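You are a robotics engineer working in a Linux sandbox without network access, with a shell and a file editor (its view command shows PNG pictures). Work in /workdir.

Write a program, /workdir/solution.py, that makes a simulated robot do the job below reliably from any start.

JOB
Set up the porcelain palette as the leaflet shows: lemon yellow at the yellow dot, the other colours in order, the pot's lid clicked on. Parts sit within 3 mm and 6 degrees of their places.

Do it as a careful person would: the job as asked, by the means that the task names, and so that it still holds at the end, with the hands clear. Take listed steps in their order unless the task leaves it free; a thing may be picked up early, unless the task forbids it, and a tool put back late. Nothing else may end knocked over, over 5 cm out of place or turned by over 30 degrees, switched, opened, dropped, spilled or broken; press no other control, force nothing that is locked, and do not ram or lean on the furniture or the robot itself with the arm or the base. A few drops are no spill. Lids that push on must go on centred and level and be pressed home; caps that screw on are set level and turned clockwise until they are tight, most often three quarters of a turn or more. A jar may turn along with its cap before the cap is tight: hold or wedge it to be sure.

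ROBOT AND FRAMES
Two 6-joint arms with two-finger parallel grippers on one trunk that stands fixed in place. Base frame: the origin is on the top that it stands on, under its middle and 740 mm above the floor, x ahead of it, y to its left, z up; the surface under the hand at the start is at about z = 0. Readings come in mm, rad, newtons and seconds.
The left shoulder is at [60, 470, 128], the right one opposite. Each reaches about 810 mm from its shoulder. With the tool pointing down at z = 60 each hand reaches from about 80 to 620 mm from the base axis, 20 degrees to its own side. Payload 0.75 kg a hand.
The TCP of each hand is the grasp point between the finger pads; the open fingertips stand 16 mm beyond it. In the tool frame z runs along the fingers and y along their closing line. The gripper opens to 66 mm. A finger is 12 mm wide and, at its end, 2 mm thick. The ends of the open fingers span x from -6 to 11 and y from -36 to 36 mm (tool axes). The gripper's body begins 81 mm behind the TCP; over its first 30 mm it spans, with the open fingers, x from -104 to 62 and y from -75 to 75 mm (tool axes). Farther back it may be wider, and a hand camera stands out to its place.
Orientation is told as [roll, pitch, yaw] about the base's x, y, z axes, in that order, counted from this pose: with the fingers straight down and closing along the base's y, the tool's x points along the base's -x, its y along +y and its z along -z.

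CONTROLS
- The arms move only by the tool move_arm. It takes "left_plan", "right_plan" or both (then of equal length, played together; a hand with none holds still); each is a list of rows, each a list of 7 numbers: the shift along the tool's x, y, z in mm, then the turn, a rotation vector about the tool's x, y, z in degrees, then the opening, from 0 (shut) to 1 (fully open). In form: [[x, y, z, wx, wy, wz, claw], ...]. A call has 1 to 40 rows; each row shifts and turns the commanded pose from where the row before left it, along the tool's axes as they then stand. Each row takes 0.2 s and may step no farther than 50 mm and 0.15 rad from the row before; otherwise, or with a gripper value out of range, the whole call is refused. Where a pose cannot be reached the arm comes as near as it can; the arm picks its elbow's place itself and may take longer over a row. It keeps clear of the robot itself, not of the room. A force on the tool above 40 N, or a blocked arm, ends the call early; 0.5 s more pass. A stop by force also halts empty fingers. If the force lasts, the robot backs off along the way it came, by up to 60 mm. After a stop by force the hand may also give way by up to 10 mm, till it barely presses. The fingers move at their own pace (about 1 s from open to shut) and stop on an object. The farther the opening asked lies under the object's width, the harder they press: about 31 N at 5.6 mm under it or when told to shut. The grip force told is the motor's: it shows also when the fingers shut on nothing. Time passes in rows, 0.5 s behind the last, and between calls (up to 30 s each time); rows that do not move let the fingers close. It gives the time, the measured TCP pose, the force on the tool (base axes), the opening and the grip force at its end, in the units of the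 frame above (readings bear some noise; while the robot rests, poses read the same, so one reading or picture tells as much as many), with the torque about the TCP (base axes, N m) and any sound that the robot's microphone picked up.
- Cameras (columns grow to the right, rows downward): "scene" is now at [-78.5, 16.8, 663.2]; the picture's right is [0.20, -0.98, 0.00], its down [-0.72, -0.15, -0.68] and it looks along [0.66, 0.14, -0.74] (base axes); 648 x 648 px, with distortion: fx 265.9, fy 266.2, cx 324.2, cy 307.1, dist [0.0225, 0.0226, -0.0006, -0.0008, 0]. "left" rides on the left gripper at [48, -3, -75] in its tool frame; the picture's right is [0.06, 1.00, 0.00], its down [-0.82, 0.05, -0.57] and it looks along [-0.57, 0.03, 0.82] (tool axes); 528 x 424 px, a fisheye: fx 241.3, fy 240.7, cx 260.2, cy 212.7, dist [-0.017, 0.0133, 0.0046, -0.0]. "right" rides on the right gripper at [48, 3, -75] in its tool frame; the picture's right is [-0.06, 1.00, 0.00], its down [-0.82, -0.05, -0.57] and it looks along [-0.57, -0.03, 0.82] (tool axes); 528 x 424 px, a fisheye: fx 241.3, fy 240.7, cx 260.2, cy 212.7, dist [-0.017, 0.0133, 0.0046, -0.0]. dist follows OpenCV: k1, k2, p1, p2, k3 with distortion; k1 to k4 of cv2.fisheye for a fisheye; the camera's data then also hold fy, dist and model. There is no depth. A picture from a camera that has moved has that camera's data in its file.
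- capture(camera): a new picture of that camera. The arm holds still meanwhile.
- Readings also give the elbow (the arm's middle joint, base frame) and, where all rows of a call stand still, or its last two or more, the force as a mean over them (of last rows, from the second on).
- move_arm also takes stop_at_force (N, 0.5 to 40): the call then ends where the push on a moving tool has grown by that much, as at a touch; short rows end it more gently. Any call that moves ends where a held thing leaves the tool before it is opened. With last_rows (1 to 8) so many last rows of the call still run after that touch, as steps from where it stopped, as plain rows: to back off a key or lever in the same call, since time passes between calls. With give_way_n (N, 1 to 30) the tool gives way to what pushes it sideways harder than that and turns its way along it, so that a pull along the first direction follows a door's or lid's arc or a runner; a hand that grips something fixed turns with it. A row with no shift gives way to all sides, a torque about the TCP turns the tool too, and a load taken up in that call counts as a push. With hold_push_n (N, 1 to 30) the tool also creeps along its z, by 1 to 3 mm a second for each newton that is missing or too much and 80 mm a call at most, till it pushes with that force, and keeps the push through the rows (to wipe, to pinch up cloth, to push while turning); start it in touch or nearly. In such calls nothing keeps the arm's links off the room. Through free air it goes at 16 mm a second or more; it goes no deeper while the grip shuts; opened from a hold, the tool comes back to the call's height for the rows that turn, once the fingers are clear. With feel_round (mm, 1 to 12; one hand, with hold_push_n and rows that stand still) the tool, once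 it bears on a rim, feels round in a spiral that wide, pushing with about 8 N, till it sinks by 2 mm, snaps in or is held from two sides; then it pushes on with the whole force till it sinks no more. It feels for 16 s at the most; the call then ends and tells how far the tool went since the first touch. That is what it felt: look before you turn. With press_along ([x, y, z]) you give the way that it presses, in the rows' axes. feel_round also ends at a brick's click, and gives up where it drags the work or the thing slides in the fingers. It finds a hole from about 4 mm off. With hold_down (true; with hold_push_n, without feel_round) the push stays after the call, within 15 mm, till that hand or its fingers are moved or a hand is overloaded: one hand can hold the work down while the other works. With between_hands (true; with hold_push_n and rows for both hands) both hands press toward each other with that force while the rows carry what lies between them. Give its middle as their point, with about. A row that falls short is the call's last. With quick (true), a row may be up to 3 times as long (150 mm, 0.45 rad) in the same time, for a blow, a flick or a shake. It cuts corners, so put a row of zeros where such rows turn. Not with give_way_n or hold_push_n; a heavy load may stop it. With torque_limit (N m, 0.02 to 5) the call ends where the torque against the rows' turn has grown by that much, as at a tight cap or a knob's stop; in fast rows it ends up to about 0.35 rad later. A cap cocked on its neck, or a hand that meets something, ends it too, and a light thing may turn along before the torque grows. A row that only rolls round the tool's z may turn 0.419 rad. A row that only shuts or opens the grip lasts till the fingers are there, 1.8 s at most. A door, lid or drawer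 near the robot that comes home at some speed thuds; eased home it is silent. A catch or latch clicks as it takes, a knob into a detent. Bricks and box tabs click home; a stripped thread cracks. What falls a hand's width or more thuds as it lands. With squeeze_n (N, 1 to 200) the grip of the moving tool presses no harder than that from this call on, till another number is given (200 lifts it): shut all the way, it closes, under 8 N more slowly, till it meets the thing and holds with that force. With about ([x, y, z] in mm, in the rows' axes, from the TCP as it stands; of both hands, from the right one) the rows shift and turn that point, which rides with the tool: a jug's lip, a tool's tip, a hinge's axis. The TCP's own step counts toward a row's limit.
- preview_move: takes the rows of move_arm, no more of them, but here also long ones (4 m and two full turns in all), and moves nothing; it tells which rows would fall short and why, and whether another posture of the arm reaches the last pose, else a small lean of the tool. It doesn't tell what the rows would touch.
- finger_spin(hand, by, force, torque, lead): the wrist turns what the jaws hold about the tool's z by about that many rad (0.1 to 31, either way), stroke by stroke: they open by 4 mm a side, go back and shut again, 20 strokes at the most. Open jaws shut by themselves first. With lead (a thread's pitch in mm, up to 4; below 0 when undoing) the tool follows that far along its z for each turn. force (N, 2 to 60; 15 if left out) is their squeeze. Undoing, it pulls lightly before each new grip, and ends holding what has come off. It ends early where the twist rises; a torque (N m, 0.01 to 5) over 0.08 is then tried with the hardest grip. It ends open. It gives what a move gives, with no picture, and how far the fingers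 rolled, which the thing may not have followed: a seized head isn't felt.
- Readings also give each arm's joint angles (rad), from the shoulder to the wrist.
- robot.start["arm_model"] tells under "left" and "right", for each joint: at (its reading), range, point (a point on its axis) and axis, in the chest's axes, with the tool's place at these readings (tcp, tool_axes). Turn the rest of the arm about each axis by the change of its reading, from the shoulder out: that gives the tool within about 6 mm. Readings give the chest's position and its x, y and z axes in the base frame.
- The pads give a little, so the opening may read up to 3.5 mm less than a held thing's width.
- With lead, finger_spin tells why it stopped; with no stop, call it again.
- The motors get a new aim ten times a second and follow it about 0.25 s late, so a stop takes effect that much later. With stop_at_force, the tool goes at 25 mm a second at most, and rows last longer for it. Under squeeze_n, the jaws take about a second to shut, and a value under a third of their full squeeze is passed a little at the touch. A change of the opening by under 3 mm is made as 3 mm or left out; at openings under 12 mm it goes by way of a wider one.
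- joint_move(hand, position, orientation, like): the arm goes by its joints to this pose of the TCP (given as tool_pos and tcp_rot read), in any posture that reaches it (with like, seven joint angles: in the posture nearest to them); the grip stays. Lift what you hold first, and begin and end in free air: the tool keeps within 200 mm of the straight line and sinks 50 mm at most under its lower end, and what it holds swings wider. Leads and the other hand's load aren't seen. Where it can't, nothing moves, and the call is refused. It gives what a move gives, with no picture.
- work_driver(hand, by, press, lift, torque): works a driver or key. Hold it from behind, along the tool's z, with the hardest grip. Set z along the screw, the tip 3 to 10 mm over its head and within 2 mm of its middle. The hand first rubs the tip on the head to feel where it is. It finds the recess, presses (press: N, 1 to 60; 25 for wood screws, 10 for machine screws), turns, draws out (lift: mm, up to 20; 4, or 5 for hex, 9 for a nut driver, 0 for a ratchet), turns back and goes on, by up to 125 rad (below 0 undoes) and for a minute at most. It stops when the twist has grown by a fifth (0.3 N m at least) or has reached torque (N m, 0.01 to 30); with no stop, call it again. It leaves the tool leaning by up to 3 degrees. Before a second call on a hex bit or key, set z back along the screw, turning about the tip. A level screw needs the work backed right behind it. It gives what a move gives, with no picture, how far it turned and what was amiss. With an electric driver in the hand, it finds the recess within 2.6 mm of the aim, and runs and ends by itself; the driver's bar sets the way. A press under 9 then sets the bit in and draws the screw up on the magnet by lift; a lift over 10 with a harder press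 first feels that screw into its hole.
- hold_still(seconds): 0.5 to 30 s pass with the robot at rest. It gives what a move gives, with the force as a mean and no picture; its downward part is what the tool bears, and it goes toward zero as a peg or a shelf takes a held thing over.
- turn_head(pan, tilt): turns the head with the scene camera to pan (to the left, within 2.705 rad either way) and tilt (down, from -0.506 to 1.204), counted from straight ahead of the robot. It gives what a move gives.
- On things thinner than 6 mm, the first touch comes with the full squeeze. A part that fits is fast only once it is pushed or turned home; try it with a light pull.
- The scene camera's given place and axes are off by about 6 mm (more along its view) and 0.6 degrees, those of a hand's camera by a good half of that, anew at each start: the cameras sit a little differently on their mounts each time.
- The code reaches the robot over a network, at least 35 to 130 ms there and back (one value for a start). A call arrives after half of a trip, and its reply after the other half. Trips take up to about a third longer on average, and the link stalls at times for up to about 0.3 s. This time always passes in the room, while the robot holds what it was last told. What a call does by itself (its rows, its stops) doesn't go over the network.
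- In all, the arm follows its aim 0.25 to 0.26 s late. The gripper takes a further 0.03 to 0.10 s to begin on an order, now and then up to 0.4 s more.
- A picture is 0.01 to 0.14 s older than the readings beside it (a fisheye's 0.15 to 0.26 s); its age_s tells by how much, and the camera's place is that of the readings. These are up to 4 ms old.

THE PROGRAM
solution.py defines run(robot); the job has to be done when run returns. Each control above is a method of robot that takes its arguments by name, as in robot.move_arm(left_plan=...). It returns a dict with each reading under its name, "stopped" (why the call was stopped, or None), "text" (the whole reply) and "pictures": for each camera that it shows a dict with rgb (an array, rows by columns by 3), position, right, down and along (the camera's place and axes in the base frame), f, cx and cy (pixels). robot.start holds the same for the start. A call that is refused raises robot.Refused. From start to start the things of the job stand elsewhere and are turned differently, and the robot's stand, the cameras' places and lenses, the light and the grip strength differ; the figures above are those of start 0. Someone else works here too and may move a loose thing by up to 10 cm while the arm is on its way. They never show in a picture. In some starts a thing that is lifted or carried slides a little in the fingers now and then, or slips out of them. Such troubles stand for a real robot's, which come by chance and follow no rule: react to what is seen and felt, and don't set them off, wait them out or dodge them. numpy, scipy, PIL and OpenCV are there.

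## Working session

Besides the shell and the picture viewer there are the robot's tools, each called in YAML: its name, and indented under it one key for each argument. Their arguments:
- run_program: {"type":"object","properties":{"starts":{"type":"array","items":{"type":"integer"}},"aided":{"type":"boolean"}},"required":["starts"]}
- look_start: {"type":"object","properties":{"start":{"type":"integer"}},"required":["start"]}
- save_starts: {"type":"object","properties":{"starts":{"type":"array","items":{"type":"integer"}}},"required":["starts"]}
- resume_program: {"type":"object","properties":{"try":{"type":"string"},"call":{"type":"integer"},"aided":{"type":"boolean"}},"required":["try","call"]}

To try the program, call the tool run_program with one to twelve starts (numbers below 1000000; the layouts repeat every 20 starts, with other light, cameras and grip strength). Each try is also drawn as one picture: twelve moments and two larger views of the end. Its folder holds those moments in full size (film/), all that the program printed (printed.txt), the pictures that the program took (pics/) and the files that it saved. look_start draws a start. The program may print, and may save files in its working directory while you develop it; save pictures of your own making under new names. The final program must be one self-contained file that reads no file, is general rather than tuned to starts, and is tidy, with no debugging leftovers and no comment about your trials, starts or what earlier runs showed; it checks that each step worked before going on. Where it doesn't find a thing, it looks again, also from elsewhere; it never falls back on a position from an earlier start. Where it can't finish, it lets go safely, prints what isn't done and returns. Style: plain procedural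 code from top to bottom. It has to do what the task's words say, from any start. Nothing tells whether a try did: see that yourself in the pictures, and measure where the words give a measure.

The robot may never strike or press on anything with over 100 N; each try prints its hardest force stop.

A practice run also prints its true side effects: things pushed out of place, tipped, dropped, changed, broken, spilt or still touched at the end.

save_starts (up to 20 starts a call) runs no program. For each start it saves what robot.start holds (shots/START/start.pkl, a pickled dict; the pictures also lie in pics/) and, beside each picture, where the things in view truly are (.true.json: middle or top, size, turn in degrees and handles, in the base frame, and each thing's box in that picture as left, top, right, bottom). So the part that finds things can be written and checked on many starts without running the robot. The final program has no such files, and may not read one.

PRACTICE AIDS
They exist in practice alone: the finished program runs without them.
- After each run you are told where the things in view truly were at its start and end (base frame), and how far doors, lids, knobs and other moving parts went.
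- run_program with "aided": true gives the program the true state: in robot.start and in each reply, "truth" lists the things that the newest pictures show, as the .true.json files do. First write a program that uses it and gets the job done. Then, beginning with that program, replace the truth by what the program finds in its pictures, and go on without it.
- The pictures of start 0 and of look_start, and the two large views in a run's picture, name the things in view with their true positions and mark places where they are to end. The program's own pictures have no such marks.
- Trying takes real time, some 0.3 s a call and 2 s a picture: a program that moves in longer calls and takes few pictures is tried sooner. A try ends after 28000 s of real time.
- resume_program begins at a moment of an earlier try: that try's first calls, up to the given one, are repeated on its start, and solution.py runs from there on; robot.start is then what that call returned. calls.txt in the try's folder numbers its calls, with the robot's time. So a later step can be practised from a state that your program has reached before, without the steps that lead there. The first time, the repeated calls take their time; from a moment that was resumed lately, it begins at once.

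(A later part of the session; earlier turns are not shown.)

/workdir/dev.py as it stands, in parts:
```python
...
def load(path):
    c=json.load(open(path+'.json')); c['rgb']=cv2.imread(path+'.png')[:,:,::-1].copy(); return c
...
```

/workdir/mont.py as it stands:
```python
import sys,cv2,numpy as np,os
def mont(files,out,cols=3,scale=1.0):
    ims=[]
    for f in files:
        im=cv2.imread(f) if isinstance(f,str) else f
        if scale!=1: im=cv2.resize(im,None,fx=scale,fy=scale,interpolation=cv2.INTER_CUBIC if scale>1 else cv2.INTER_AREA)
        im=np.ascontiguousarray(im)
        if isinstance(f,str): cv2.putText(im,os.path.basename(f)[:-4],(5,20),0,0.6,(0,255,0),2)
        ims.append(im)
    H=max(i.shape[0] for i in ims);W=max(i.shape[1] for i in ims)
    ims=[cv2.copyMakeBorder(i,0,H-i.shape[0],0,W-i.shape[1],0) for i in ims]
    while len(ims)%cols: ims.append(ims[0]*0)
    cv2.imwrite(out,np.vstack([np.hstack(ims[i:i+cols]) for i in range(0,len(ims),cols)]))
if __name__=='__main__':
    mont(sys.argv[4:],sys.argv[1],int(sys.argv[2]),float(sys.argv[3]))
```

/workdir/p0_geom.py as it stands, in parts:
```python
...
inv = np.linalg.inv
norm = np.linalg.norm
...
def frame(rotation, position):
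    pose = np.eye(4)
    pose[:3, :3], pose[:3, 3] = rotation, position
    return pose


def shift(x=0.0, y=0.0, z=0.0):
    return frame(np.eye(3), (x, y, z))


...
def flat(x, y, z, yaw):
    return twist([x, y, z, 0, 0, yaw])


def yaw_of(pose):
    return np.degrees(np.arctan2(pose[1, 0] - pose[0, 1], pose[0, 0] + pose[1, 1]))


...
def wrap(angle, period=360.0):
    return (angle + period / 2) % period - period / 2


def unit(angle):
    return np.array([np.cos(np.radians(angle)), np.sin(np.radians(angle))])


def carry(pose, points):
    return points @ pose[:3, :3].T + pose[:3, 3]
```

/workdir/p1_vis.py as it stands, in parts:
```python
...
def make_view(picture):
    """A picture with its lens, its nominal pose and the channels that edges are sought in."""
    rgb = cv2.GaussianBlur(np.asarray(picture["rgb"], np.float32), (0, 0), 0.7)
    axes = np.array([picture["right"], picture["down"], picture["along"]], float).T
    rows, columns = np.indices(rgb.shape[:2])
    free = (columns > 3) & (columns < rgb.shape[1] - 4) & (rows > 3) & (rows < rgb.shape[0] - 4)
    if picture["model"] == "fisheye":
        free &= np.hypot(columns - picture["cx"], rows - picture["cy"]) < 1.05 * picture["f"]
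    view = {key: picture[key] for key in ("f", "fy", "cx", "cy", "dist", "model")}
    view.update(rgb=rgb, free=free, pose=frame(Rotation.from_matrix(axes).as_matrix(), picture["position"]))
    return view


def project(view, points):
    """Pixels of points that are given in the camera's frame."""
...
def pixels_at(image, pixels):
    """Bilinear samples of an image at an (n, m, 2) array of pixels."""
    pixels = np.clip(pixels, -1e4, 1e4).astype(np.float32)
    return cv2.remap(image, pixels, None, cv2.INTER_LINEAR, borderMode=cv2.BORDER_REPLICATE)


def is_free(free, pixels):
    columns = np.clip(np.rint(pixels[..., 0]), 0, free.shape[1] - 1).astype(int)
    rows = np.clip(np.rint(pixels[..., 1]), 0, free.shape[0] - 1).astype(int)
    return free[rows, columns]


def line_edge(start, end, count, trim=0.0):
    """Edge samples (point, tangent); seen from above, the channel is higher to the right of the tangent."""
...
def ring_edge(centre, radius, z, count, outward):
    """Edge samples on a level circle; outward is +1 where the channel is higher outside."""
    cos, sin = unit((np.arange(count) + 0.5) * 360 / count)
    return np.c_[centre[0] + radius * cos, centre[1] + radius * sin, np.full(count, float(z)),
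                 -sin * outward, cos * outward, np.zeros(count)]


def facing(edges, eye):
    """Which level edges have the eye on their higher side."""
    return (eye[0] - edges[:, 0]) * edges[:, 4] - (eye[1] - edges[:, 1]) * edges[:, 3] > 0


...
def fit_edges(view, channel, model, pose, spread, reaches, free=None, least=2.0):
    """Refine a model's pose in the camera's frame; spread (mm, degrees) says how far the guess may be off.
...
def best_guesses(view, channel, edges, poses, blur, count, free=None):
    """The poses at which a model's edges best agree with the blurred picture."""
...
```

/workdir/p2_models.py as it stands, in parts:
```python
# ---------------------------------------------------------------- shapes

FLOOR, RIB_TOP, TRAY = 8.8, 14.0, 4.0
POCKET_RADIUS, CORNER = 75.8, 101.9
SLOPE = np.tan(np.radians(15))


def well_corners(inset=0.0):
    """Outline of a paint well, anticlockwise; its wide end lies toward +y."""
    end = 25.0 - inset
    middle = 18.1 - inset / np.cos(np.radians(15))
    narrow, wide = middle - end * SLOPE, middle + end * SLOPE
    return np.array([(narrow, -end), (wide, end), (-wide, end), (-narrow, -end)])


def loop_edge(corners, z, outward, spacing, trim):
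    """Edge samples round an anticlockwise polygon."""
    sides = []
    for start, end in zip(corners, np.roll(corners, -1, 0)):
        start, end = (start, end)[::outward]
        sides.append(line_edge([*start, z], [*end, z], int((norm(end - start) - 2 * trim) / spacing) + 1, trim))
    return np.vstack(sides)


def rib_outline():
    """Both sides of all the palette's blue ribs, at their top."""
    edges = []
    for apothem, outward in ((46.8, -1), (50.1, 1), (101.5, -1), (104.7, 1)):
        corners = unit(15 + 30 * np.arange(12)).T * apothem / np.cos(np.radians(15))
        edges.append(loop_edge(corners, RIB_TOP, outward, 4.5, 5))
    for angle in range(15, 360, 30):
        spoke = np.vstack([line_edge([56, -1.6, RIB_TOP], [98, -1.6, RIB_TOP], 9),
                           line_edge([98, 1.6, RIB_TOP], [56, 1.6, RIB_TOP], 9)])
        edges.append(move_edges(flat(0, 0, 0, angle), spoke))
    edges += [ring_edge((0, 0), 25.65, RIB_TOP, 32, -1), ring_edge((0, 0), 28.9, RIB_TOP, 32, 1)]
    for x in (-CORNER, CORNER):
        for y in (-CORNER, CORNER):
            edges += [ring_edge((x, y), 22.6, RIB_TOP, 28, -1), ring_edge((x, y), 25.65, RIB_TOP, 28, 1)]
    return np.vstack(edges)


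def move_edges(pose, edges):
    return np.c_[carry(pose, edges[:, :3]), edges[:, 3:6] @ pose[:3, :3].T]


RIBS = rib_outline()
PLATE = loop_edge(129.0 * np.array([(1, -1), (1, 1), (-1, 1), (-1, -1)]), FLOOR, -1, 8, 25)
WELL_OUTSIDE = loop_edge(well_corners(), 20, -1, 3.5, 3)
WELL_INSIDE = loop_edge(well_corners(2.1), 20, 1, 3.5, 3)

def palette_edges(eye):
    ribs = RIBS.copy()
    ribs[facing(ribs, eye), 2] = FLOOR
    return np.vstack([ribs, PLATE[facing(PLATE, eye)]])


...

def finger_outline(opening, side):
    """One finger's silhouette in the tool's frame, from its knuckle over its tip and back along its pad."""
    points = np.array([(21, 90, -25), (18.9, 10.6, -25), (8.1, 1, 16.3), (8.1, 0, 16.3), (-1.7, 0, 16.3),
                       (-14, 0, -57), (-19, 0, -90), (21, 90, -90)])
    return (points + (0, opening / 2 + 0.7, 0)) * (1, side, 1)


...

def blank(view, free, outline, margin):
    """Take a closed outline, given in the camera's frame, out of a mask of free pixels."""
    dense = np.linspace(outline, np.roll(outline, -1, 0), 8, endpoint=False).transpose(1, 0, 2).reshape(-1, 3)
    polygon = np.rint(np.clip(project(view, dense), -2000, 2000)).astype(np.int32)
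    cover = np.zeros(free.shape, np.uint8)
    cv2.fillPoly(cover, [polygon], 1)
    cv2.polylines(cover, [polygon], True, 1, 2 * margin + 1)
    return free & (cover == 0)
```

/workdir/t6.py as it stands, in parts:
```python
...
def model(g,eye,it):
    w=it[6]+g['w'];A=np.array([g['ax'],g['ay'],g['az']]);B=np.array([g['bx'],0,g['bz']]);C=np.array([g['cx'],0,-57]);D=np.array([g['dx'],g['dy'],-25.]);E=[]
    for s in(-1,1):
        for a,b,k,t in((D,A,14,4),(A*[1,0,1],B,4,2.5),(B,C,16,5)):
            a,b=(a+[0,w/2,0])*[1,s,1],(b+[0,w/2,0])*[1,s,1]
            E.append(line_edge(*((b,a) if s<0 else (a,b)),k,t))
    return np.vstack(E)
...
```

View /workdir/v/a.png

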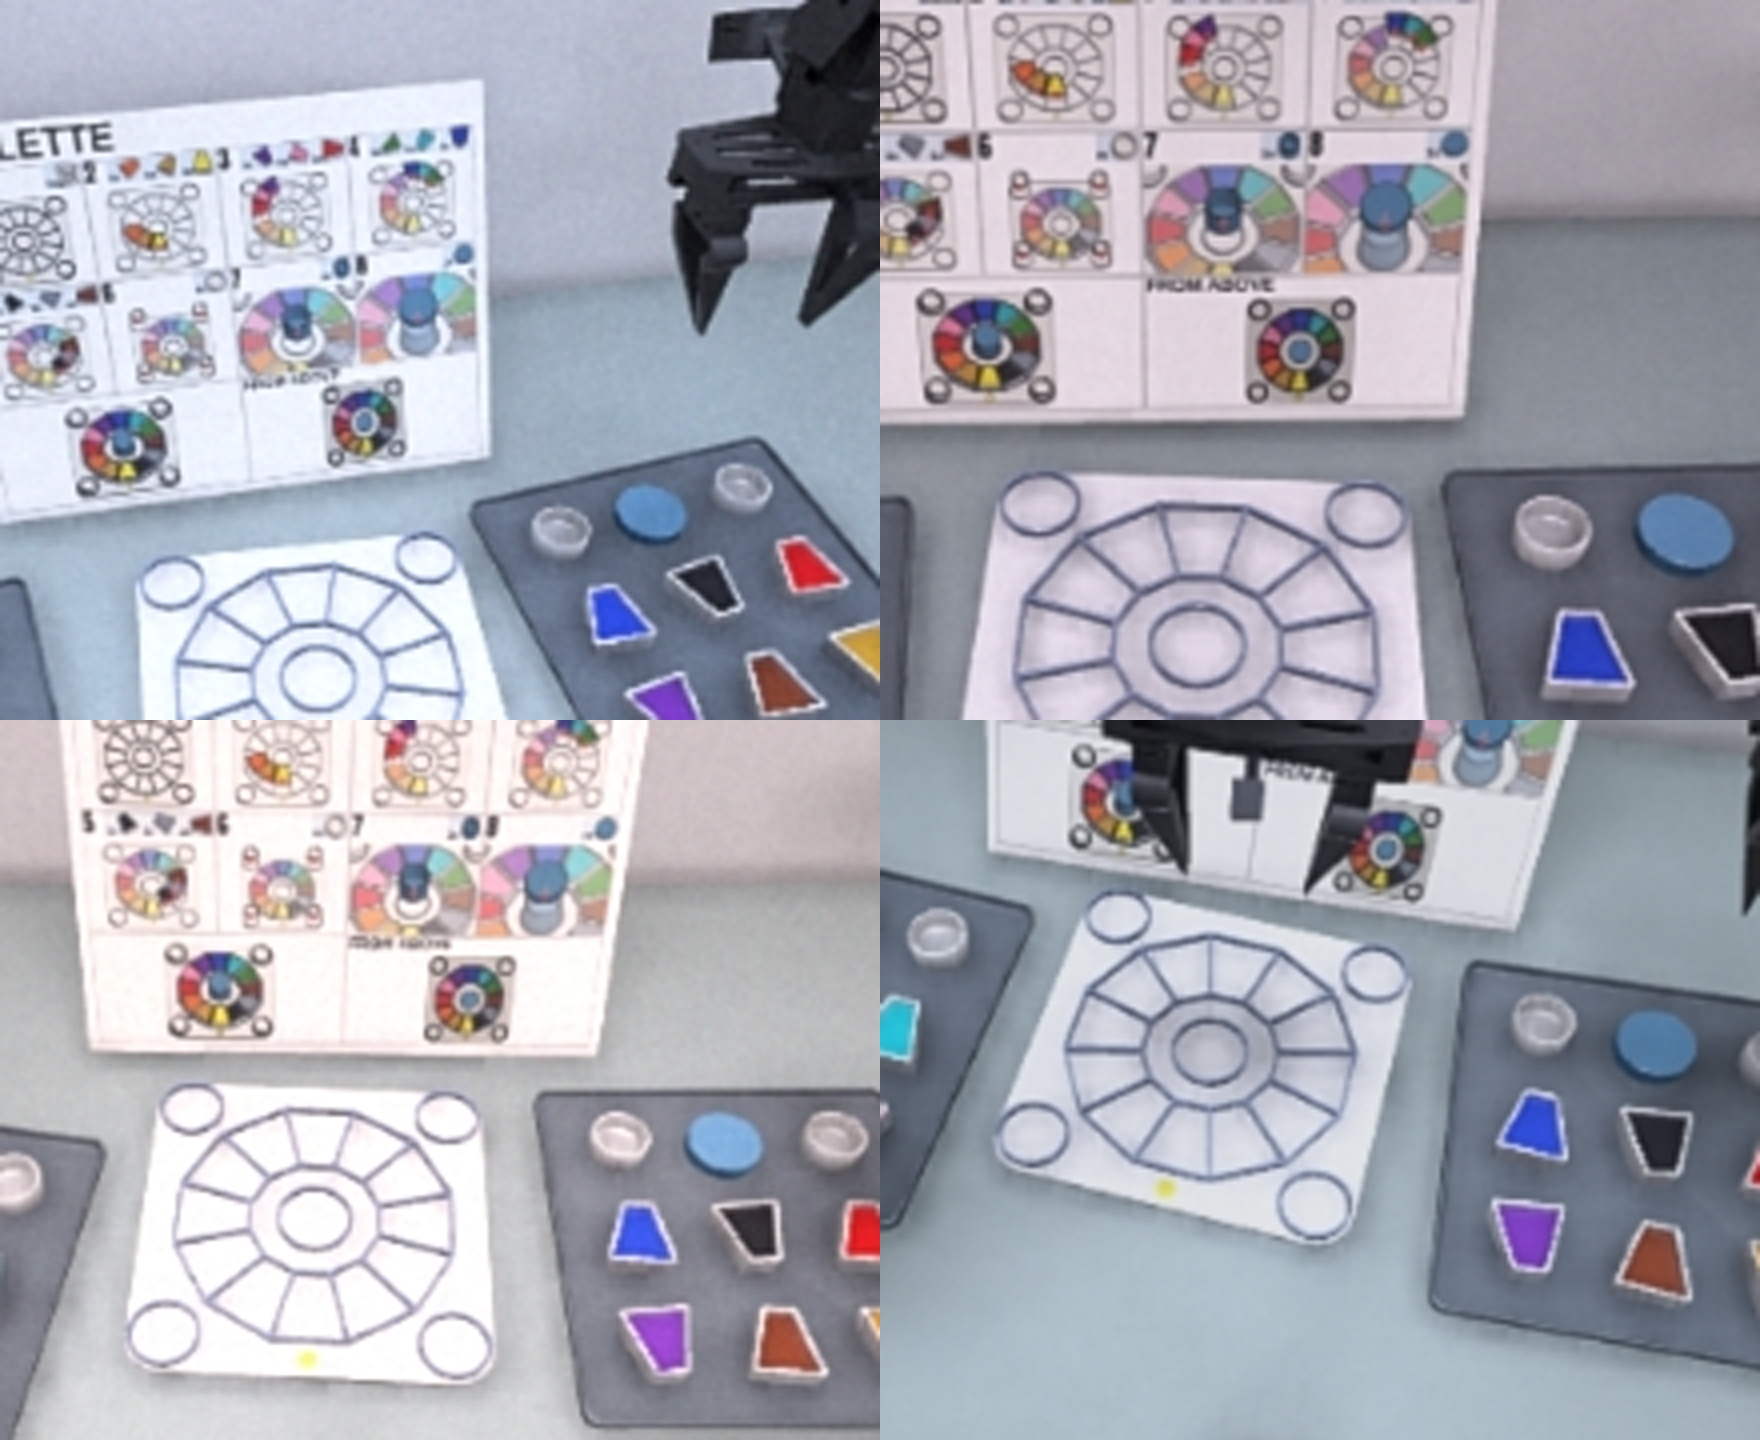

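```bash
cd /workdir && python3 - <<'E'
from dev import *
for s,(ox,oy),pts in((2,(0,720),[(88,1052),(597,1055),(60,722),(647,722)]),(27,(880,720),[(990,850),(1517,928),(985,722),(1578,722)])):
    p=pickle.load(open(f'shots/{s}/start.pkl','rb'))['pictures']['scene'];v=make_view(p)
    px=(np.array(pts,float)-(ox,oy)+.5)/4-.5+(250,170)
    K=np.array([[p['f'],0,p['cx']],[0,p['fy'],p['cy']],[0,0,1]])
    d=np.c_[cv2.undistortPoints(px[:,None],K,np.array(p['dist']))[:,0],np.ones(4)]@v['pose'][:3,:3].T
    o=v['pose'][:3,3]; B=[o-d[i]*o[2]/d[i][2] for i in(0,1)]
    u=np.cross(np.cross(d[0],d[2]),np.cross(d[1],d[3]));u/=norm(u)*np.sign(u[2])
    print(B,u,np.degrees(np.arccos(u[2])))
E
```

```text
[array([522.11, 175.13,   0.  ]), array([ 520.79, -240.31,    0.  ])] [ 0.51 -0.01  0.86] 30.918695065678794
[array([495.24, 272.11,   0.  ]), array([ 493.37, -139.19,    0.  ])] [0.46 0.01 0.89] 27.38233082568367
```

```bash
cd /workdir && cat > t12.py <<'E'
from dev import *
C={}
for s in range(40):
    st=pickle.load(open(f'shots/{s}/start.pkl','rb'))
    for cam in('scene','left','right'):
        v=make_view(st['pictures'][cam]); T=json.load(open(f'shots/{s}/pics/000_scene.true.json'))['things']
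        if cam!='scene': continue
        P=flat(*T[0]['centre'][:2],8,T[0]['yaw']+90)
        xs=np.arange(100,500,4.);ys=np.arange(-550,550,4.)
        g=np.stack(np.broadcast_arrays(xs[None,:],ys[:,None],10.),-1)
        top=pixels_at(v['rgb'],project(v,carry(inv(v['pose']),g))).reshape(-1,3)
        white=np.percentile(top,95,axis=0)
        for t in T[1:]:
            c=pixels_at(v['rgb'],project(v,carry(inv(v['pose']),np.array([[[*t['centre'][:2],20.]]]))))[0,0]
            C.setdefault(t['name'][:10],[]).append(c/white)
        C.setdefault('white',[]).append(white)
for k,c in C.items():
    c=np.array(c);print(k.ljust(11),np.median(c,0),np.percentile(c,5,axis=0),np.percentile(c,95,axis=0))
E
python3 t12.py
```

```text
lemon yell  [1.06 1.   0.24] [0.83 0.82 0.09] [1.11 1.06 0.62]
ochre pain  [0.85 0.64 0.23] [0.74 0.57 0.2 ] [0.94 0.79 0.68]
orange pai  [1.02 0.5  0.17] [0.86 0.45 0.1 ] [1.09 0.66 0.61]
scarlet pa  [0.87 0.14 0.17] [0.72 0.12 0.13] [0.97 0.47 0.47]
rose paint  [1.02 0.59 0.77] [0.94 0.52 0.7 ] [1.08 0.67 0.85]
violet pai  [0.56 0.27 0.8 ] [0.49 0.24 0.68] [0.66 0.53 0.86]
ultramarin  [0.2  0.32 0.87] [0.17 0.28 0.77] [0.35 0.43 0.98]
turquoise   [0.18 0.84 0.91] [0.16 0.78 0.82] [0.35 0.88 0.97]
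sap green   [0.29 0.61 0.21] [0.27 0.56 0.18] [0.44 0.67 0.38]
burnt sien  [0.57 0.29 0.21] [0.49 0.26 0.17] [0.65 0.47 0.44]
slate grey  [0.62 0.66 0.74] [0.57 0.61 0.68] [0.72 0.72 0.8 ]
lamp black  [0.19 0.18 0.2 ] [0.15 0.15 0.17] [0.65 0.65 0.67]
small mixi  [0.78 0.77 0.78] [0.56 0.57 0.58] [0.89 0.88 0.89]
white       [222.05 215.87 226.42] [204.63 199.24 201.13] [247.17 248.6  253.33]
```

```bash
cd /workdir && python3 - <<'E'
import re
s=open('p2_models.py').read()
i=s.index('def finger_outline'); tail=s[i:s.index('def blank')]
new='''# ---------------------------------------------------------------- shapes

FLOOR, RIB_TOP, TRAY = 8.8, 14.0, 4.0
POCKET_RADIUS, CORNER, HALF_PLATE = 75.8, 101.9, 129.0
SLOPE = np.tan(np.radians(15))
HEIGHT = dict(well=20.0, cup=20.0, pot=48.0, lid=11.0)
RADIUS = dict(cup=22.0, pot=25.0, lid=27.0)
PAINTS = {"lemon yellow": (1.06, 1.0, 0.22), "ochre": (0.85, 0.64, 0.23), "orange": (1.02, 0.5, 0.16),
          "scarlet": (0.87, 0.14, 0.17), "rose": (1.02, 0.59, 0.77), "violet": (0.56, 0.27, 0.8),
          "ultramarine": (0.2, 0.32, 0.87), "turquoise": (0.18, 0.84, 0.91), "sap green": (0.29, 0.61, 0.21),
          "burnt sienna": (0.57, 0.29, 0.21), "slate grey": (0.62, 0.66, 0.74), "lamp black": (0.19, 0.18, 0.2)}


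def list_parts():
    """The parts in the leaflet's order, each with its seat in the palette's frame; the dot lies toward -x."""
    parts = [dict(name=name, kind="well", colour=colour,
                  seat=flat(*POCKET_RADIUS * unit(180 - 30 * k), FLOOR, 90 - 30 * k))
             for k, (name, colour) in enumerate(PAINTS.items())]
    parts += [dict(name=f"cup {k + 1}", kind="cup", colour=(0.78, 0.77, 0.78),
                   seat=flat(*CORNER * 2 ** 0.5 * unit(45 + 90 * k), FLOOR, 0)) for k in range(4)]
    parts.append(dict(name="pot", kind="pot", colour=(0.27, 0.43, 0.6), seat=shift(z=FLOOR)))
    parts.append(dict(name="lid", kind="lid", colour=(0.42, 0.65, 0.87), seat=shift(z=FLOOR + 39)))
    return [dict(part, pose=None, placed=False) for part in parts]


def well_corners(inset=0.0):
    """Outline of a paint well, anticlockwise; its wide end lies toward +y."""
    end = 25.0 - inset
    middle = 18.1 - inset / np.cos(np.radians(15))
    narrow, wide = middle - end * SLOPE, middle + end * SLOPE
    return np.array([(narrow, -end), (wide, end), (-wide, end), (-narrow, -end)])


def outline(kind, z):
    corners = well_corners() if kind == "well" else RADIUS[kind] * unit(np.arange(0, 360, 22.5)).T
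    return np.c_[corners, np.full(len(corners), z)]


def outside(kind, points):
    """How far points, in a part's frame, lie outside its outline as seen from above."""
    x, y = points[..., 0], points[..., 1]
    if kind == "well":
        return np.maximum(abs(y) - 25.0, (abs(x) - 18.1 - y * SLOPE) * np.cos(np.radians(15)))
    return np.hypot(x, y) - RADIUS[kind]


'''
j=s.index('def loop_edge');k=s.index('def palette_edges')
mid=s[j:k].replace('129.0 *','HALF_PLATE *')
new+=mid+'''def part_edges(kind, eye):
    """The edges of a part that show from an eye in its frame."""
    if kind == "well":
        inside = WELL_INSIDE.copy()
        inside[~facing(inside, eye), 2] -= 3.3
        return np.vstack([WELL_OUTSIDE, inside])
    radius, height = RADIUS[kind], HEIGHT[kind]
    top = ring_edge((0, 0), radius, height, 48, -1)
    near = ~facing(top, eye)
    edges = [top[~near], ring_edge((0, 0), radius, 0, 48, -1)[near]]
    if kind != "lid":
        edges.append(ring_edge((0, 0), radius - 2, height, 48, 1)[near])
    if norm(eye[:2]) > radius + 10:
        for side in (-1, 1):
            x, y = radius * unit(np.degrees(np.arctan2(eye[1], eye[0]) + side * np.arccos(radius / norm(eye[:2]))))
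            edges.append(line_edge(*[(x, y, height), (x, y, 0)][::side], int(height / 5), 2))
    return np.vstack(edges)


def palette_edges(placed, eye):
    """The edges of the palette and of the wells in it that the placed parts leave in view."""
    ribs = RIBS.copy()
    ribs[facing(ribs, eye), 2] = FLOOR
    edges = [ribs, PLATE[facing(PLATE, eye)]]
    for part in placed:
        if part["kind"] == "well":
            own = part_edges("well", carry(inv(part["seat"]), eye))
            edges.append(move_edges(part["seat"], own[len(WELL_OUTSIDE)::2]))
    edges = np.vstack(edges)
    rays = (eye - edges[:, :3]) / np.maximum(eye[2] - edges[:, 2:3], 1.0)
    for part in placed:
        hidden = np.zeros(len(edges), bool)
        for z in np.arange(part["seat"][2, 3] + HEIGHT[part["kind"]], RIB_TOP, -7.0):
            rise = z - edges[:, 2:3]
            crossing = carry(inv(part["seat"]), edges[:, :3] + rays * rise)
            hidden |= (outside(part["kind"], crossing) < 1.5) & (rise[:, 0] > 4)
        edges, rays = edges[~hidden], rays[~hidden]
    return edges


def channel_of(kind, rgb):
    """The mix of colours in which a kind of part stands out."""
    return rgb[..., 2] - 0.7 * rgb[..., 0] if kind in ("pot", "lid") else rgb.min(-1)


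'''+tail+s[s.index('def blank'):]
open('p2_models.py','w').write(new)
E
cat > p3_find.py <<'E'
# ---------------------------------------------------------------- finding things

GRAIN = 2.0


def grid_of(left, right, near, far, z):
    """Points of a level plane, GRAIN apart, with x along the columns and y along the rows."""
    xs, ys = np.meshgrid(np.arange(near, far + 0.1, GRAIN), np.arange(right, left + 0.1, GRAIN))
    return np.dstack([xs, ys, np.full(xs.shape, float(z))])


def colours_at(view, points):
    """The colours that a view shows at an (n, m, 3) array of points, and where it shows any."""
    pixels = project(view, carry(inv(view["pose"]), points))
    return pixels_at(view["rgb"], pixels), is_free(view["free"], pixels)


def likeness(image, shown, stencil, mask):
    """Normalised correlation of the shown parts of an image with a stencil, less where much is hidden."""
    def spread(values, kernel):
        return cv2.filter2D((values * shown).astype(np.float32), -1, (kernel / mask.sum()).astype(np.float32),
                            borderType=cv2.BORDER_CONSTANT)

    stencil = (stencil - stencil[mask].mean()) / stencil[mask].std() * mask
    share = np.maximum(spread(1, mask), 0.01)
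    mean = spread(image, mask) / share
    variance = np.maximum(spread(image ** 2, mask) / share - mean ** 2, 0)
    return (spread(image, stencil) - mean * spread(1, stencil)) / np.sqrt((variance + 25) * np.maximum(share, 0.75))


def peaks(grid, scores, yaws, count, least):
    """Poses and scores of the best places in a stack of score maps, one for each yaw."""
    best, found = np.max(scores, 0), []
    while len(found) < count and best.max() > least:
        at = np.unravel_index(best.argmax(), best.shape)
        found.append((flat(*grid[at][:2], 0, yaws[np.argmax([score[at] for score in scores])]), best[at]))
        best[norm(grid[..., :2] - grid[at][:2], axis=2) < 30] = 0
    return found


def sharpened(image):
    return image - cv2.GaussianBlur(image, (0, 0), 5 / GRAIN)


def spot(view, kind, area, floor):
    """Likely poses of a kind of part in an area, each with its score and colour."""
    level = floor + HEIGHT[kind] * (1.0 if kind == "well" else 0.55)
    grid, patch = grid_of(*area, level), grid_of(42, -42, -42, 42, 0)
    rgb, shown = colours_at(view, grid)
    image = channel_of(kind, rgb)
    if kind == "well":
        image, yaws = sharpened(np.log(image + 30) * 150), np.arange(0, 360, 12)
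        gaps = [outside(kind, carry(flat(0, 0, 0, -yaw), patch)) for yaw in yaws]
        scores = [likeness(image, shown, sharpened(np.exp(-((gap + 0.5) / 2.8) ** 2)), abs(gap + 3) < 9) for gap in gaps]
    else:
        yaws, gap = [0], outside(kind, patch)
        scores = [likeness(image, shown, np.clip(-gap / 4, -1, 1), gap < 12)]
    found = []
    for pose, score in peaks(grid, scores, yaws, 24 if kind == "well" else 8, 0.25):
        rgb, shown = colours_at(view, carry(pose, grid_of(10, -10, -8, 8, level - 3 * (kind == "well"))))
        if shown.any():
            found.append((shift(z=floor) @ pose, score, np.median(rgb[shown], 0)))
    return found
E
git mv 2>/dev/null; mv p3_motion.py p4_motion.py
cat > t12.py <<'E'
from dev import *
C={};t0=time.time()
for s in range(40):
    st=pickle.load(open(f'shots/{s}/start.pkl','rb'))
    v=make_view(st['pictures']['scene']); T=json.load(open(f'shots/{s}/pics/000_scene.true.json'))['things']
    area=(640,-640,80,500)
    white=np.percentile(colours_at(v,grid_of(*area,10))[0].reshape(-1,3),95,axis=0)
    F=spot(v,'well',area,4);used=set();tr=[]
    for t in T[1:13]:
        d=[norm(f[0][:2,3]-t['centre'][:2]) for f in F];i=np.argmin(d)
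        if d[i]<30: used.add(i);tr.append((F[i][1],abs(wrap(yaw_of(F[i][0])-t['yaw'])),d[i]));C.setdefault(t['name'][:10],[]).append(F[i][2]/white)
        else: print('miss',t['name'])
    tr=np.array(tr)
    o=f"{s} min {tr[:,0].min():.2f} med {np.median(tr[:,0]):.2f} false {max([f[1] for i,f in enumerate(F) if i not in used]+[0]):.2f} yaw {tr[:,1].max():.0f} d {tr[:,2].max():.0f} "
    for k in('cup','pot','lid'):
        F=spot(v,k,area,4);o+=k+str([(int(f[1]*100)) for f in F[:6 if k=='cup' else 4]])
    if s%2: print(o)
print(time.time()-t0)
for k,c in C.items():
    c=np.array(c);print(k.ljust(11),np.median(c,0),c.min(0),c.max(0))
E
python3 t12.py
```

```text
1 min 0.55 med 0.67 false 0.45 yaw 6 d 10 cup[91, 91, 85, 85, 73, 65]pot[94, 85, 84, 80]lid[95, 82, 80, 78]
3 min 0.58 med 0.73 false 0.50 yaw 6 d 10 cup[92, 91, 90, 79, 66, 64]pot[94, 82, 82, 79]lid[96, 80, 79, 76]
5 min 0.65 med 0.76 false 0.44 yaw 5 d 15 cup[79, 79, 79, 76, 68, 64]pot[94, 83, 82, 79]lid[96, 80, 79, 77]
7 min 0.52 med 0.65 false 0.48 yaw 6 d 9 cup[84, 83, 83, 79, 71, 64]pot[93, 84, 83, 81]lid[95, 81, 80, 78]
9 min 0.46 med 0.67 false 0.44 yaw 6 d 10 cup[90, 89, 85, 83, 72, 67]pot[94, 84, 84, 82]lid[95, 81, 81, 80]
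11 min 0.53 med 0.69 false 0.45 yaw 6 d 5 cup[89, 88, 81, 70, 68, 66]pot[94, 84, 83, 81]lid[95, 81, 81, 79]
13 min 0.56 med 0.73 false 0.44 yaw 6 d 17 cup[86, 82, 80, 76, 66, 65]pot[93, 84, 84, 80]lid[95, 81, 81, 78]
15 min 0.55 med 0.70 false 0.45 yaw 6 d 8 cup[89, 87, 86, 86, 75, 64]pot[95, 84, 83, 81]lid[97, 81, 80, 80]
17 min 0.59 med 0.71 false 0.48 yaw 5 d 18 cup[86, 80, 79, 78, 77, 64]pot[93, 84, 83, 80]lid[95, 81, 80, 78]
19 min 0.60 med 0.73 false 0.49 yaw 6 d 18 cup[88, 88, 87, 86, 75, 68]pot[94, 85, 84, 78]lid[96, 82, 81, 76]
21 min 0.55 med 0.63 false 0.47 yaw 6 d 6 cup[89, 88, 85, 82, 78, 64]pot[95, 83, 83, 81]lid[96, 80, 80, 79]
23 min 0.62 med 0.74 false 0.46 yaw 6 d 13 cup[86, 85, 85, 84, 68, 64]pot[94, 83, 83, 80]lid[96, 80, 80, 77]
25 min 0.62 med 0.68 false 0.42 yaw 5 d 8 cup[91, 90, 90, 88, 78, 66]pot[95, 85, 84, 81]lid[96, 82, 81, 79]
27 min 0.40 med 0.61 false 0.56 yaw 174 d 25 cup[92, 92, 90, 88, 66, 62]pot[94, 83, 82, 80]lid[95, 80, 79, 77]
29 min 0.50 med 0.67 false 0.47 yaw 6 d 13 cup[87, 85, 84, 79, 72, 65]pot[95, 84, 83, 81]lid[97, 81, 79, 78]
31 min 0.56 med 0.72 false 0.47 yaw 6 d 10 cup[89, 85, 74, 73, 72, 66]pot[93, 83, 83, 80]lid[95, 80, 80, 78]
33 min 0.55 med 0.67 false 0.41 yaw 6 d 17 cup[88, 88, 85, 81, 64, 64]pot[95, 83, 83, 80]lid[97, 81, 80, 78]
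35 min 0.56 med 0.70 false 0.44 yaw 6 d 6 cup[88, 87, 85, 82, 74, 64]pot[93, 82, 82, 82]lid[95, 80, 79, 79]
37 min 0.68 med 0.76 false 0.46 yaw 5 d 22 cup[87, 86, 83, 81, 76, 63]pot[94, 84, 83, 79]lid[96, 81, 80, 77]
39 min 0.38 med 0.63 false 0.40 yaw 6 d 14 cup[90, 88, 88, 76, 73, 65]pot[94, 84, 83, 81]lid[96, 81, 80, 79]
36.65162444114685
lemon yell  [1.09 1.04 0.18] [1.01 0.97 0.09] [1.15 1.11 0.34]
ochre pain  [0.88 0.67 0.22] [0.75 0.56 0.18] [0.98 0.75 0.25]
orange pai  [1.05 0.5  0.13] [0.47 0.46 0.1 ] [1.13 0.56 0.56]
scarlet pa  [0.92 0.14 0.16] [0.75 0.1  0.11] [1.02 0.16 0.18]
rose paint  [1.05 0.6  0.79] [0.99 0.53 0.71] [1.11 0.69 0.89]
violet pai  [0.56 0.27 0.81] [0.42 0.19 0.62] [0.63 0.31 0.9 ]
ultramarin  [0.2  0.32 0.89] [0.16 0.26 0.73] [0.25 0.37 1.01]
turquoise   [0.18 0.86 0.93] [0.15 0.82 0.87] [0.23 0.94 1.  ]
sap green   [0.3  0.63 0.2 ] [0.27 0.56 0.18] [0.35 0.67 0.26]
burnt sien  [0.57 0.29 0.2 ] [0.44 0.21 0.14] [0.66 0.34 0.25]
slate grey  [0.63 0.67 0.75] [0.6  0.63 0.7 ] [0.68 0.73 0.82]
lamp black  [0.18 0.18 0.2 ] [0.16 0.15 0.16] [0.21 0.21 0.24]
```

```bash
cd /workdir && python3 - <<'E'
s=open('p3_find.py').read()
s=s[:s.index('def peaks')]+'''def sharpened(image):
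    return image - cv2.GaussianBlur(image, (0, 0), 5 / GRAIN)


def shape_scores(view, kind, area, floor):
    """For each point of an area: how much it looks like a kind of part, at which yaw, and its colour."""
    grid = grid_of(*area, floor + HEIGHT[kind] * (1.0 if kind == "well" else 0.55))
    patch = grid_of(42, -42, -42, 42, 0)
    rgb, shown = colours_at(view, grid)
    image = channel_of(kind, rgb)
    if kind == "well":
        image, yaws = sharpened(np.log(image + 30) * 150), np.arange(0, 360, 12)
        gaps = [outside(kind, carry(flat(0, 0, 0, -yaw), patch)) for yaw in yaws]
        scores = [likeness(image, shown, sharpened(np.exp(-((gap + 0.5) / 2.8) ** 2)), abs(gap + 3) < 9) / 0.65
                  for gap in gaps]
    else:
        yaws, gap = np.zeros(1), outside(kind, patch)
        scores = [likeness(image, shown, np.clip(-gap / 4, -1, 1), gap < 12) / 0.88]
    share = cv2.blur(shown.astype(np.float32), (9, 9))[..., None]
    colour = cv2.blur(rgb * shown[..., None], (9, 9)) / np.maximum(share, 0.01) / view["white"]
    return np.max(scores, 0), yaws[np.argmax(scores, 0)], colour


def colour_miss(seen, colour):
    """How far colours are from a paint's, which may lie in the shade."""
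    colour = np.array(colour)
    light = np.clip(seen @ colour / (colour @ colour), 0.55, 1.3)
    return norm(seen / light[..., None] - colour, axis=-1) + 0.15 * abs(1 - light)


def find_parts(view, parts, area, floor, taken=()):
    """The poses of those of the parts that a view shows in an area, by name."""
    places, found = grid_of(*area, 0)[..., :2], {}
    vacant = np.ones(places.shape[:2], bool)
    for pose in taken:
        vacant &= norm(places - pose[:2, 3], axis=2) > 26
    for kind in ("well", "lid", "pot", "cup"):
        sought = [part for part in parts if part["kind"] == kind]
        if not sought:
            continue
        shape, yaws, colours = shape_scores(view, kind, area, floor)
        merits = {part["name"]: shape - 1.5 * colour_miss(colours, part["colour"]) for part in sought}
        while merits:
            name = max(merits, key=lambda name: (merits[name] * vacant).max())
            merit = merits.pop(name) * vacant
            at = np.unravel_index(merit.argmax(), merit.shape)
            if merit[at] < LEAST_MERIT[kind]:
                break
            found[name] = flat(*places[at], floor, yaws[at])
            MERIT[name] = merit[at]
            vacant &= norm(places - places[at], axis=2) > 33
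    return found


MERIT = {}
LEAST_MERIT = dict(well=0.3, lid=0.3, pot=0.3, cup=0.3)


def locate(view, channel, model, guess, span, spread, free=None):
    """Search round a guessed pose (base frame) for a model; gives its pose, its hits and their share."""
    start = inv(view["pose"]) @ guess
    guesses = [start]
    if span:
        steps = np.linspace(-span, span, 2 * int(span / 1.5) + 1)
        edges = model(inv(start)[:3, 3])
        guesses = best_guesses(view, channel, edges[::1 + len(edges) // 250],
                               [start @ flat(x, y, 0, yaw) for x in steps for y in steps for yaw in (-4, 0, 4)],
                               1.5, 5, free)
    fits = [fit_edges(view, channel, model, pose, spread, (7, 5, 4, 3, 2, 2), free) for pose in guesses]
    pose, hits, shown = max(fits, key=lambda fit: fit[1])
    return view["pose"] @ pose, hits, hits / shown


def locate_part(view, kind, guess, span, spread):
    return locate(view, channel_of(kind, view["rgb"]), lambda eye: part_edges(kind, eye), guess, span, spread)


def locate_palette(view, placed, guess, span, spread, free=None):
    return locate(view, view["rgb"].min(2), lambda eye: palette_edges(placed, eye), guess, span, spread, free)


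def find_palette(view, placed):
    """The palette's pose with its yellow dot toward -x, or None."""
    grid, patch = grid_of(450, -450, 60, 640, FLOOR), grid_of(150, -150, -150, 150, 0)
    rgb, shown = colours_at(view, grid)
    yaws, scores = np.arange(-45, 45, 6), []
    for yaw in yaws:
        local = abs(carry(flat(0, 0, 0, -yaw), patch)[..., :2])
        gap = local.max(2) - HALF_PLATE
        rings = np.exp(-((norm(local - CORNER, axis=2) - 24) / 4) ** 2)
        scores.append(likeness(rgb.min(2), shown, np.clip(-gap / 4, -1, 1) - 2 * rings,
                               (gap < 14) & (norm(local, axis=2) > 112)))
    turn, *at = np.unravel_index(np.argmax(scores), np.shape(scores))
    guess = flat(*grid[tuple(at)][:2], 0, yaws[turn])
    pose, hits, share = locate_palette(view, placed, guess, 6, [3, 3, 2, 0.3, 0.3, 3])
    turned = [pose @ flat(0, 0, 0, yaw) for yaw in range(0, 360, 90)]
    dots = [colours_at(view, carry(pose, grid_of(6, -6, -124, -110, FLOOR)))[0] / view["white"] for pose in turned]
    yellow = [(dot[..., :2].min(2) - dot[..., 2]).max() for dot in dots]
    MERIT['pal'] = (np.max(scores), hits, share, np.round(yellow, 2))
    pose = turned[np.argmax(yellow)]
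    if share < 0.4 or max(yellow) < 0.15:
        return None
    return flat(*pose[:2, 3], 0, yaw_of(pose))


'''
open('p3_find.py','w').write(s)
s=open('p1_vis.py').read()
s=s.replace('''    view.update(rgb=rgb, free=free, pose=''','''    white = np.percentile(rgb[free], 96, axis=0)
    view.update(rgb=rgb, free=free, white=white, pose=''')
open('p1_vis.py','w').write(s)
E
cat > t12.py <<'E'
from dev import *
t0=time.time();M={}
for s in range(40):
    st=pickle.load(open(f'shots/{s}/start.pkl','rb'))
    v=make_view(st['pictures']['scene']); T=json.load(open(f'shots/{s}/pics/000_scene.true.json'))['things']
    MERIT.clear();parts=list_parts()
    P=find_palette(v,[])
    F=find_parts(v,parts,(640,-640,80,500),4,[P@p['seat'] for p in parts])
    off=P[:2,3]-T[0]['centre'][:2]
    e=[(norm(F[t['name'][:-11]][:2,3]-t['centre'][:2]-off),abs(wrap(yaw_of(F[t['name'][:-11]])-t['yaw']))) if t['name'][:-11] in F else (999,999) for t in T[1:13]]
    ce=[int(min(norm(F[k][:2,3]-t['centre'][:2]-off) for k in F if 'cup' in k)) for t in T[13:]]
    print(s,v['white'].round(),'pal',off.round(),round(wrap(yaw_of(P)-90-T[0]['yaw']),1),np.round(MERIT['pal'][:3],2),MERIT['pal'][3][[0,1]].max(),'wells',np.max(e,0).round(),round(min(MERIT[k] for k in PAINTS if k in MERIT),2),ce,[round(float(MERIT.get(k,0)),2) for k in('cup 3','cup 4','pot','lid')],(F['pot'][:2,3]-F['lemon yellow'][:2,3]).round(),(F['lid'][:2,3]-F['lamp black'][:2,3]).round())
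print(time.time()-t0)
E
python3 t12.py | sed 's/  */ /g' | awk 'NR%3==1 || /999/'
```

```text
0 [228. 212. 214.] pal [ 2. -1.] 0.3 [ 0.81 905. 0.97] 0.52 wells [3. 6.] 0.71 [162, 1, 2] [0.95, 0.64, 0.78, 1.01] [ 76. -10.] [94. -2.]
3 [208. 216. 238.] pal [-5. -3.] -0.3 [ 0.86 917. 0.98] 0.63 wells [5. 6.] 0.84 [3, 1, 2] [0.96, 0.87, 0.66, 1.01] [ 78. -12.] [94. -2.]
6 [199. 188. 204.] pal [5. 7.] -0.6 [ 0.88 911. 0.98] 0.6 wells [9. 4.] 0.79 [5, 1, 2] [0.88, 0.86, 0.73, 1.02] [ 76. -14.] [94. -8.]
9 [197. 188. 189.] pal [ 8. -1.] -0.1 [ 0.84 908. 0.97] 0.59 wells [5. 6.] 0.56 [9, 6, 4] [0.94, 0.93, 0.7, 1.01] [ 76. -22.] [94. -2.]
12 [214. 200. 206.] pal [ 2. -9.] -0.1 [ 0.83 906. 0.97] 0.55 wells [5. 7.] 0.79 [1, 2, 5] [0.75, 0.73, 0.73, 1.04] [70. 6.] [92. 2.]
15 [210. 210. 231.] pal [ 2. -4.] -0.2 [ 0.86 906. 0.97] 0.62 wells [6. 6.] 0.81 [2, 1, 1] [0.94, 0.94, 0.74, 1.02] [76. -8.] [94. -6.]
18 [220. 211. 221.] pal [-1. 9.] -0.2 [ 0.87 897. 0.96] 0.62 wells [11. 5.] 0.73 [15, 3, 6] [0.92, 0.69, 0.77, 1.01] [ 74. -12.] [90. 6.]
21 [224. 197. 191.] pal [ 0. -1.] 0.4 [ 0.86 902. 0.97] 0.52 wells [6. 6.] 0.65 [3, 1, 0] [0.85, 0.83, 0.68, 1.04] [74. 6.] [92. 4.]
24 [244. 239. 247.] pal [ 3. -3.] -0.3 [ 0.74 906. 0.97] 0.52 wells [15. 5.] 0.95 [15, 13, 14] [0.9, 0.86, 0.69, 1.02] [78. 2.] [96. 0.]
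27 [186. 191. 201.] pal [-7. -9.] -0.4 [ 0.77 889. 0.95] 0.51 wells [18. 6.] 0.61 [8, 6, 9] [0.99, 0.99, 0.59, 1.0] [ 72. -16.] [92. -2.]
30 [179. 175. 180.] pal [ 2. -3.] 0.1 [ 0.87 915. 0.98] 0.71 wells [4. 4.] 0.73 [6, 3, 1] [0.9, 0.9, 0.76, 1.02] [ 74. -10.] [92. 0.]
33 [224. 202. 202.] pal [ 8. 11.] 0.7 [ 0.86 903. 0.97] 0.42 wells [7. 6.] 0.72 [4, 1, 2] [0.86, 0.84, 0.7, 1.0] [74. -4.] [92. -2.]
36 [203. 194. 208.] pal [ 5. 10.] 0.9 [ 0.78 916. 0.98] 0.72 wells [6. 4.] 0.77 [84, 7, 5] [0.87, 0.58, 0.71, 1.02] [78. -4.] [94. -4.]
39 [210. 209. 216.] pal [-9. 1.] -0.5 [ 0.87 903. 0.97] 0.5 wells [6. 6.] 0.57 [111, 1, 2] [0.98, 0.58, 0.76, 1.01] [76. -4.] [94. -4.]
```

```bash
cd /workdir && sed -n 1,27p runs/008_start0/printed.txt; grep -A30 '^rose' runs/008_start0/printed.txt | grep -E 'down|pal|held|at '
```

```text
right mount [ 46.2   0.2 -71.8] 68 68
left mount [ 43.2  -3.6 -68.7] 59 68
lemon yellow
   settle [-3.   1.2 -3.9] [-1.  -0.2 -0.1] [ 0.7 -7.4 -4.9  0.4 -1.7 -0.7]
   settle [-1.2  0.4 -0.4] [-0.1 -0.1  0. ] [ 0.4 -5.5 -8.1  1.1 -1.3 -1. ]
well [309.9 387.6   4.9] [-1.8  3.  56.9] -93.60461182962734 81 85
   settle [ 0.2 -0.2  0. ] [ 0.   0.1 -0.1] [ 0.4 -5.8 -7.6  0.1 -1.2 -1.2]
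well [309.8 388.2   5. ] [-2.9  3.3 56.8] -93.71421080236111 78 85
at [ 3.3 -1.4  3.5]
width 49.3 30.9
held [ 0.1 -0.7 -1.1  0.5 -2.2 -1.1] 65 65 49.3
   settle [ 0.2  0.2 -5.2] [0.3 0.7 0.1] [  0.8 -17.7  -3.5   0.2  -4.5   1. ]
   settle [-1.4  1.5 -1.4] [0.3 0.3 0.1] [  0.8 -17.6  -7.7  -2.8  -5.7   3.2]
   settle [ 1.1 -0.6 -0.8] [-0.3 -0.   0.1] [  0.4 -19.7  -6.8   1.4  -2.4   1.9]
held [ 0.  -0.4 -1.4  1.1 -2.1 -1.2] 39 66
pal [328.   67.5  -1.5] [-0.4  0.6 57. ] 1.7477716004673853 332 389 off [ 3.6 -2.3 36.   0.7 -0.5 -1.8]
   settle [ 1.2 -0.9  1.5] [-0.2 -0.3  0.1] [  1.  -18.5  -4.5   3.   -1.4   2.6]
   settle [-0.4  0.6 -0.7] [ 0.2  0.1 -0.2] [  1.5 -19.3  -5.2   1.3  -2.6   1.7]
   settle [ 0.3 -0.4  0.1] [ 0.  -0.2  0.1] [  2.2 -19.3  -4.9   0.2  -1.    4.7]
held [-0.4 -0.4 -2.   1.2 -2.  -1.2] 49 66
pal [327.7  68.   -1.2] [-0.5  0.7 57. ] 1.800775865320829 272 338 off [-1.5 -0.8 10.3  0.2  0.1 -0.2]
   settle [-0.2 -0.4 -0. ] [-0.2  0.   0.1] [  0.5 -19.6  -4.5   3.1  -0.5   2.8]
held [-0.6 -0.4 -2.3  0.8 -1.7 -1.2] 47 66
pal [327.7  68.   -0.9] [-0.5  0.7 57. ] 1.7372498306273907 281 344 off [-0.8  0.1 10.4 -0.5  0.2  0. ]
down 3 [ 0.7 -0.   5.2 -0.   0.   0.1] [0.6, -0.1, 0.4] 49.3
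down -3 [ 1.1  0.1  2.6 -0.1 -0.1 -0.6] [-0.4, 1.6, 8.1] 49.3
down -6 [ 1.1 -0.6  1.8  0.   0.2 -0.8] [0.4, 0.0, 12.0] 49.3
at [-2.4  1.2  5.7]
held [-0.6 -0.3 -3.6  1.6  3.1  1.1] 62 66 49.0
held [-0.1  0.  -5.6  0.1  4.5  0.5] 38 67
pal [330.1  64.3  -1.1] [-0.5  0.5 57. ] 1.8297780951747202 276 337 off [ 1.9  4.8 35.3 -1.3  2.  -2.6]
held [ 0.   0.1 -5.8  0.6  4.2  0.5] 58 67
pal [329.3  65.1  -0.6] [-0.6  0.7 57. ] 1.6689622927990073 211 257 off [ 1.7 -0.   9.6  0.7 -0.3  0.1]
held [ 0.1  0.2 -5.8  0.8  4.1  0.6] 56 67
pal [329.5  65.   -0.7] [-0.5  0.7 57. ] 1.7566807652163885 219 269 off [ 0.3 -0.5 12.2  0.1 -0.1  0.2]
down 3 [ 1.6 -0.9  8.2 -0.3 -0.7 -0.2] [0.0, -1.2, -0.5] 49.0
down -3 [-0.5 -0.2  1.3 -0.2 -0.4  0.3] [-6.1, 7.1, -1.3] 49.0
down -6 [-0.2 -0.1  0.8 -0.3 -0.5  0.4] [-2.9, 2.8, 3.6] 49.0
```

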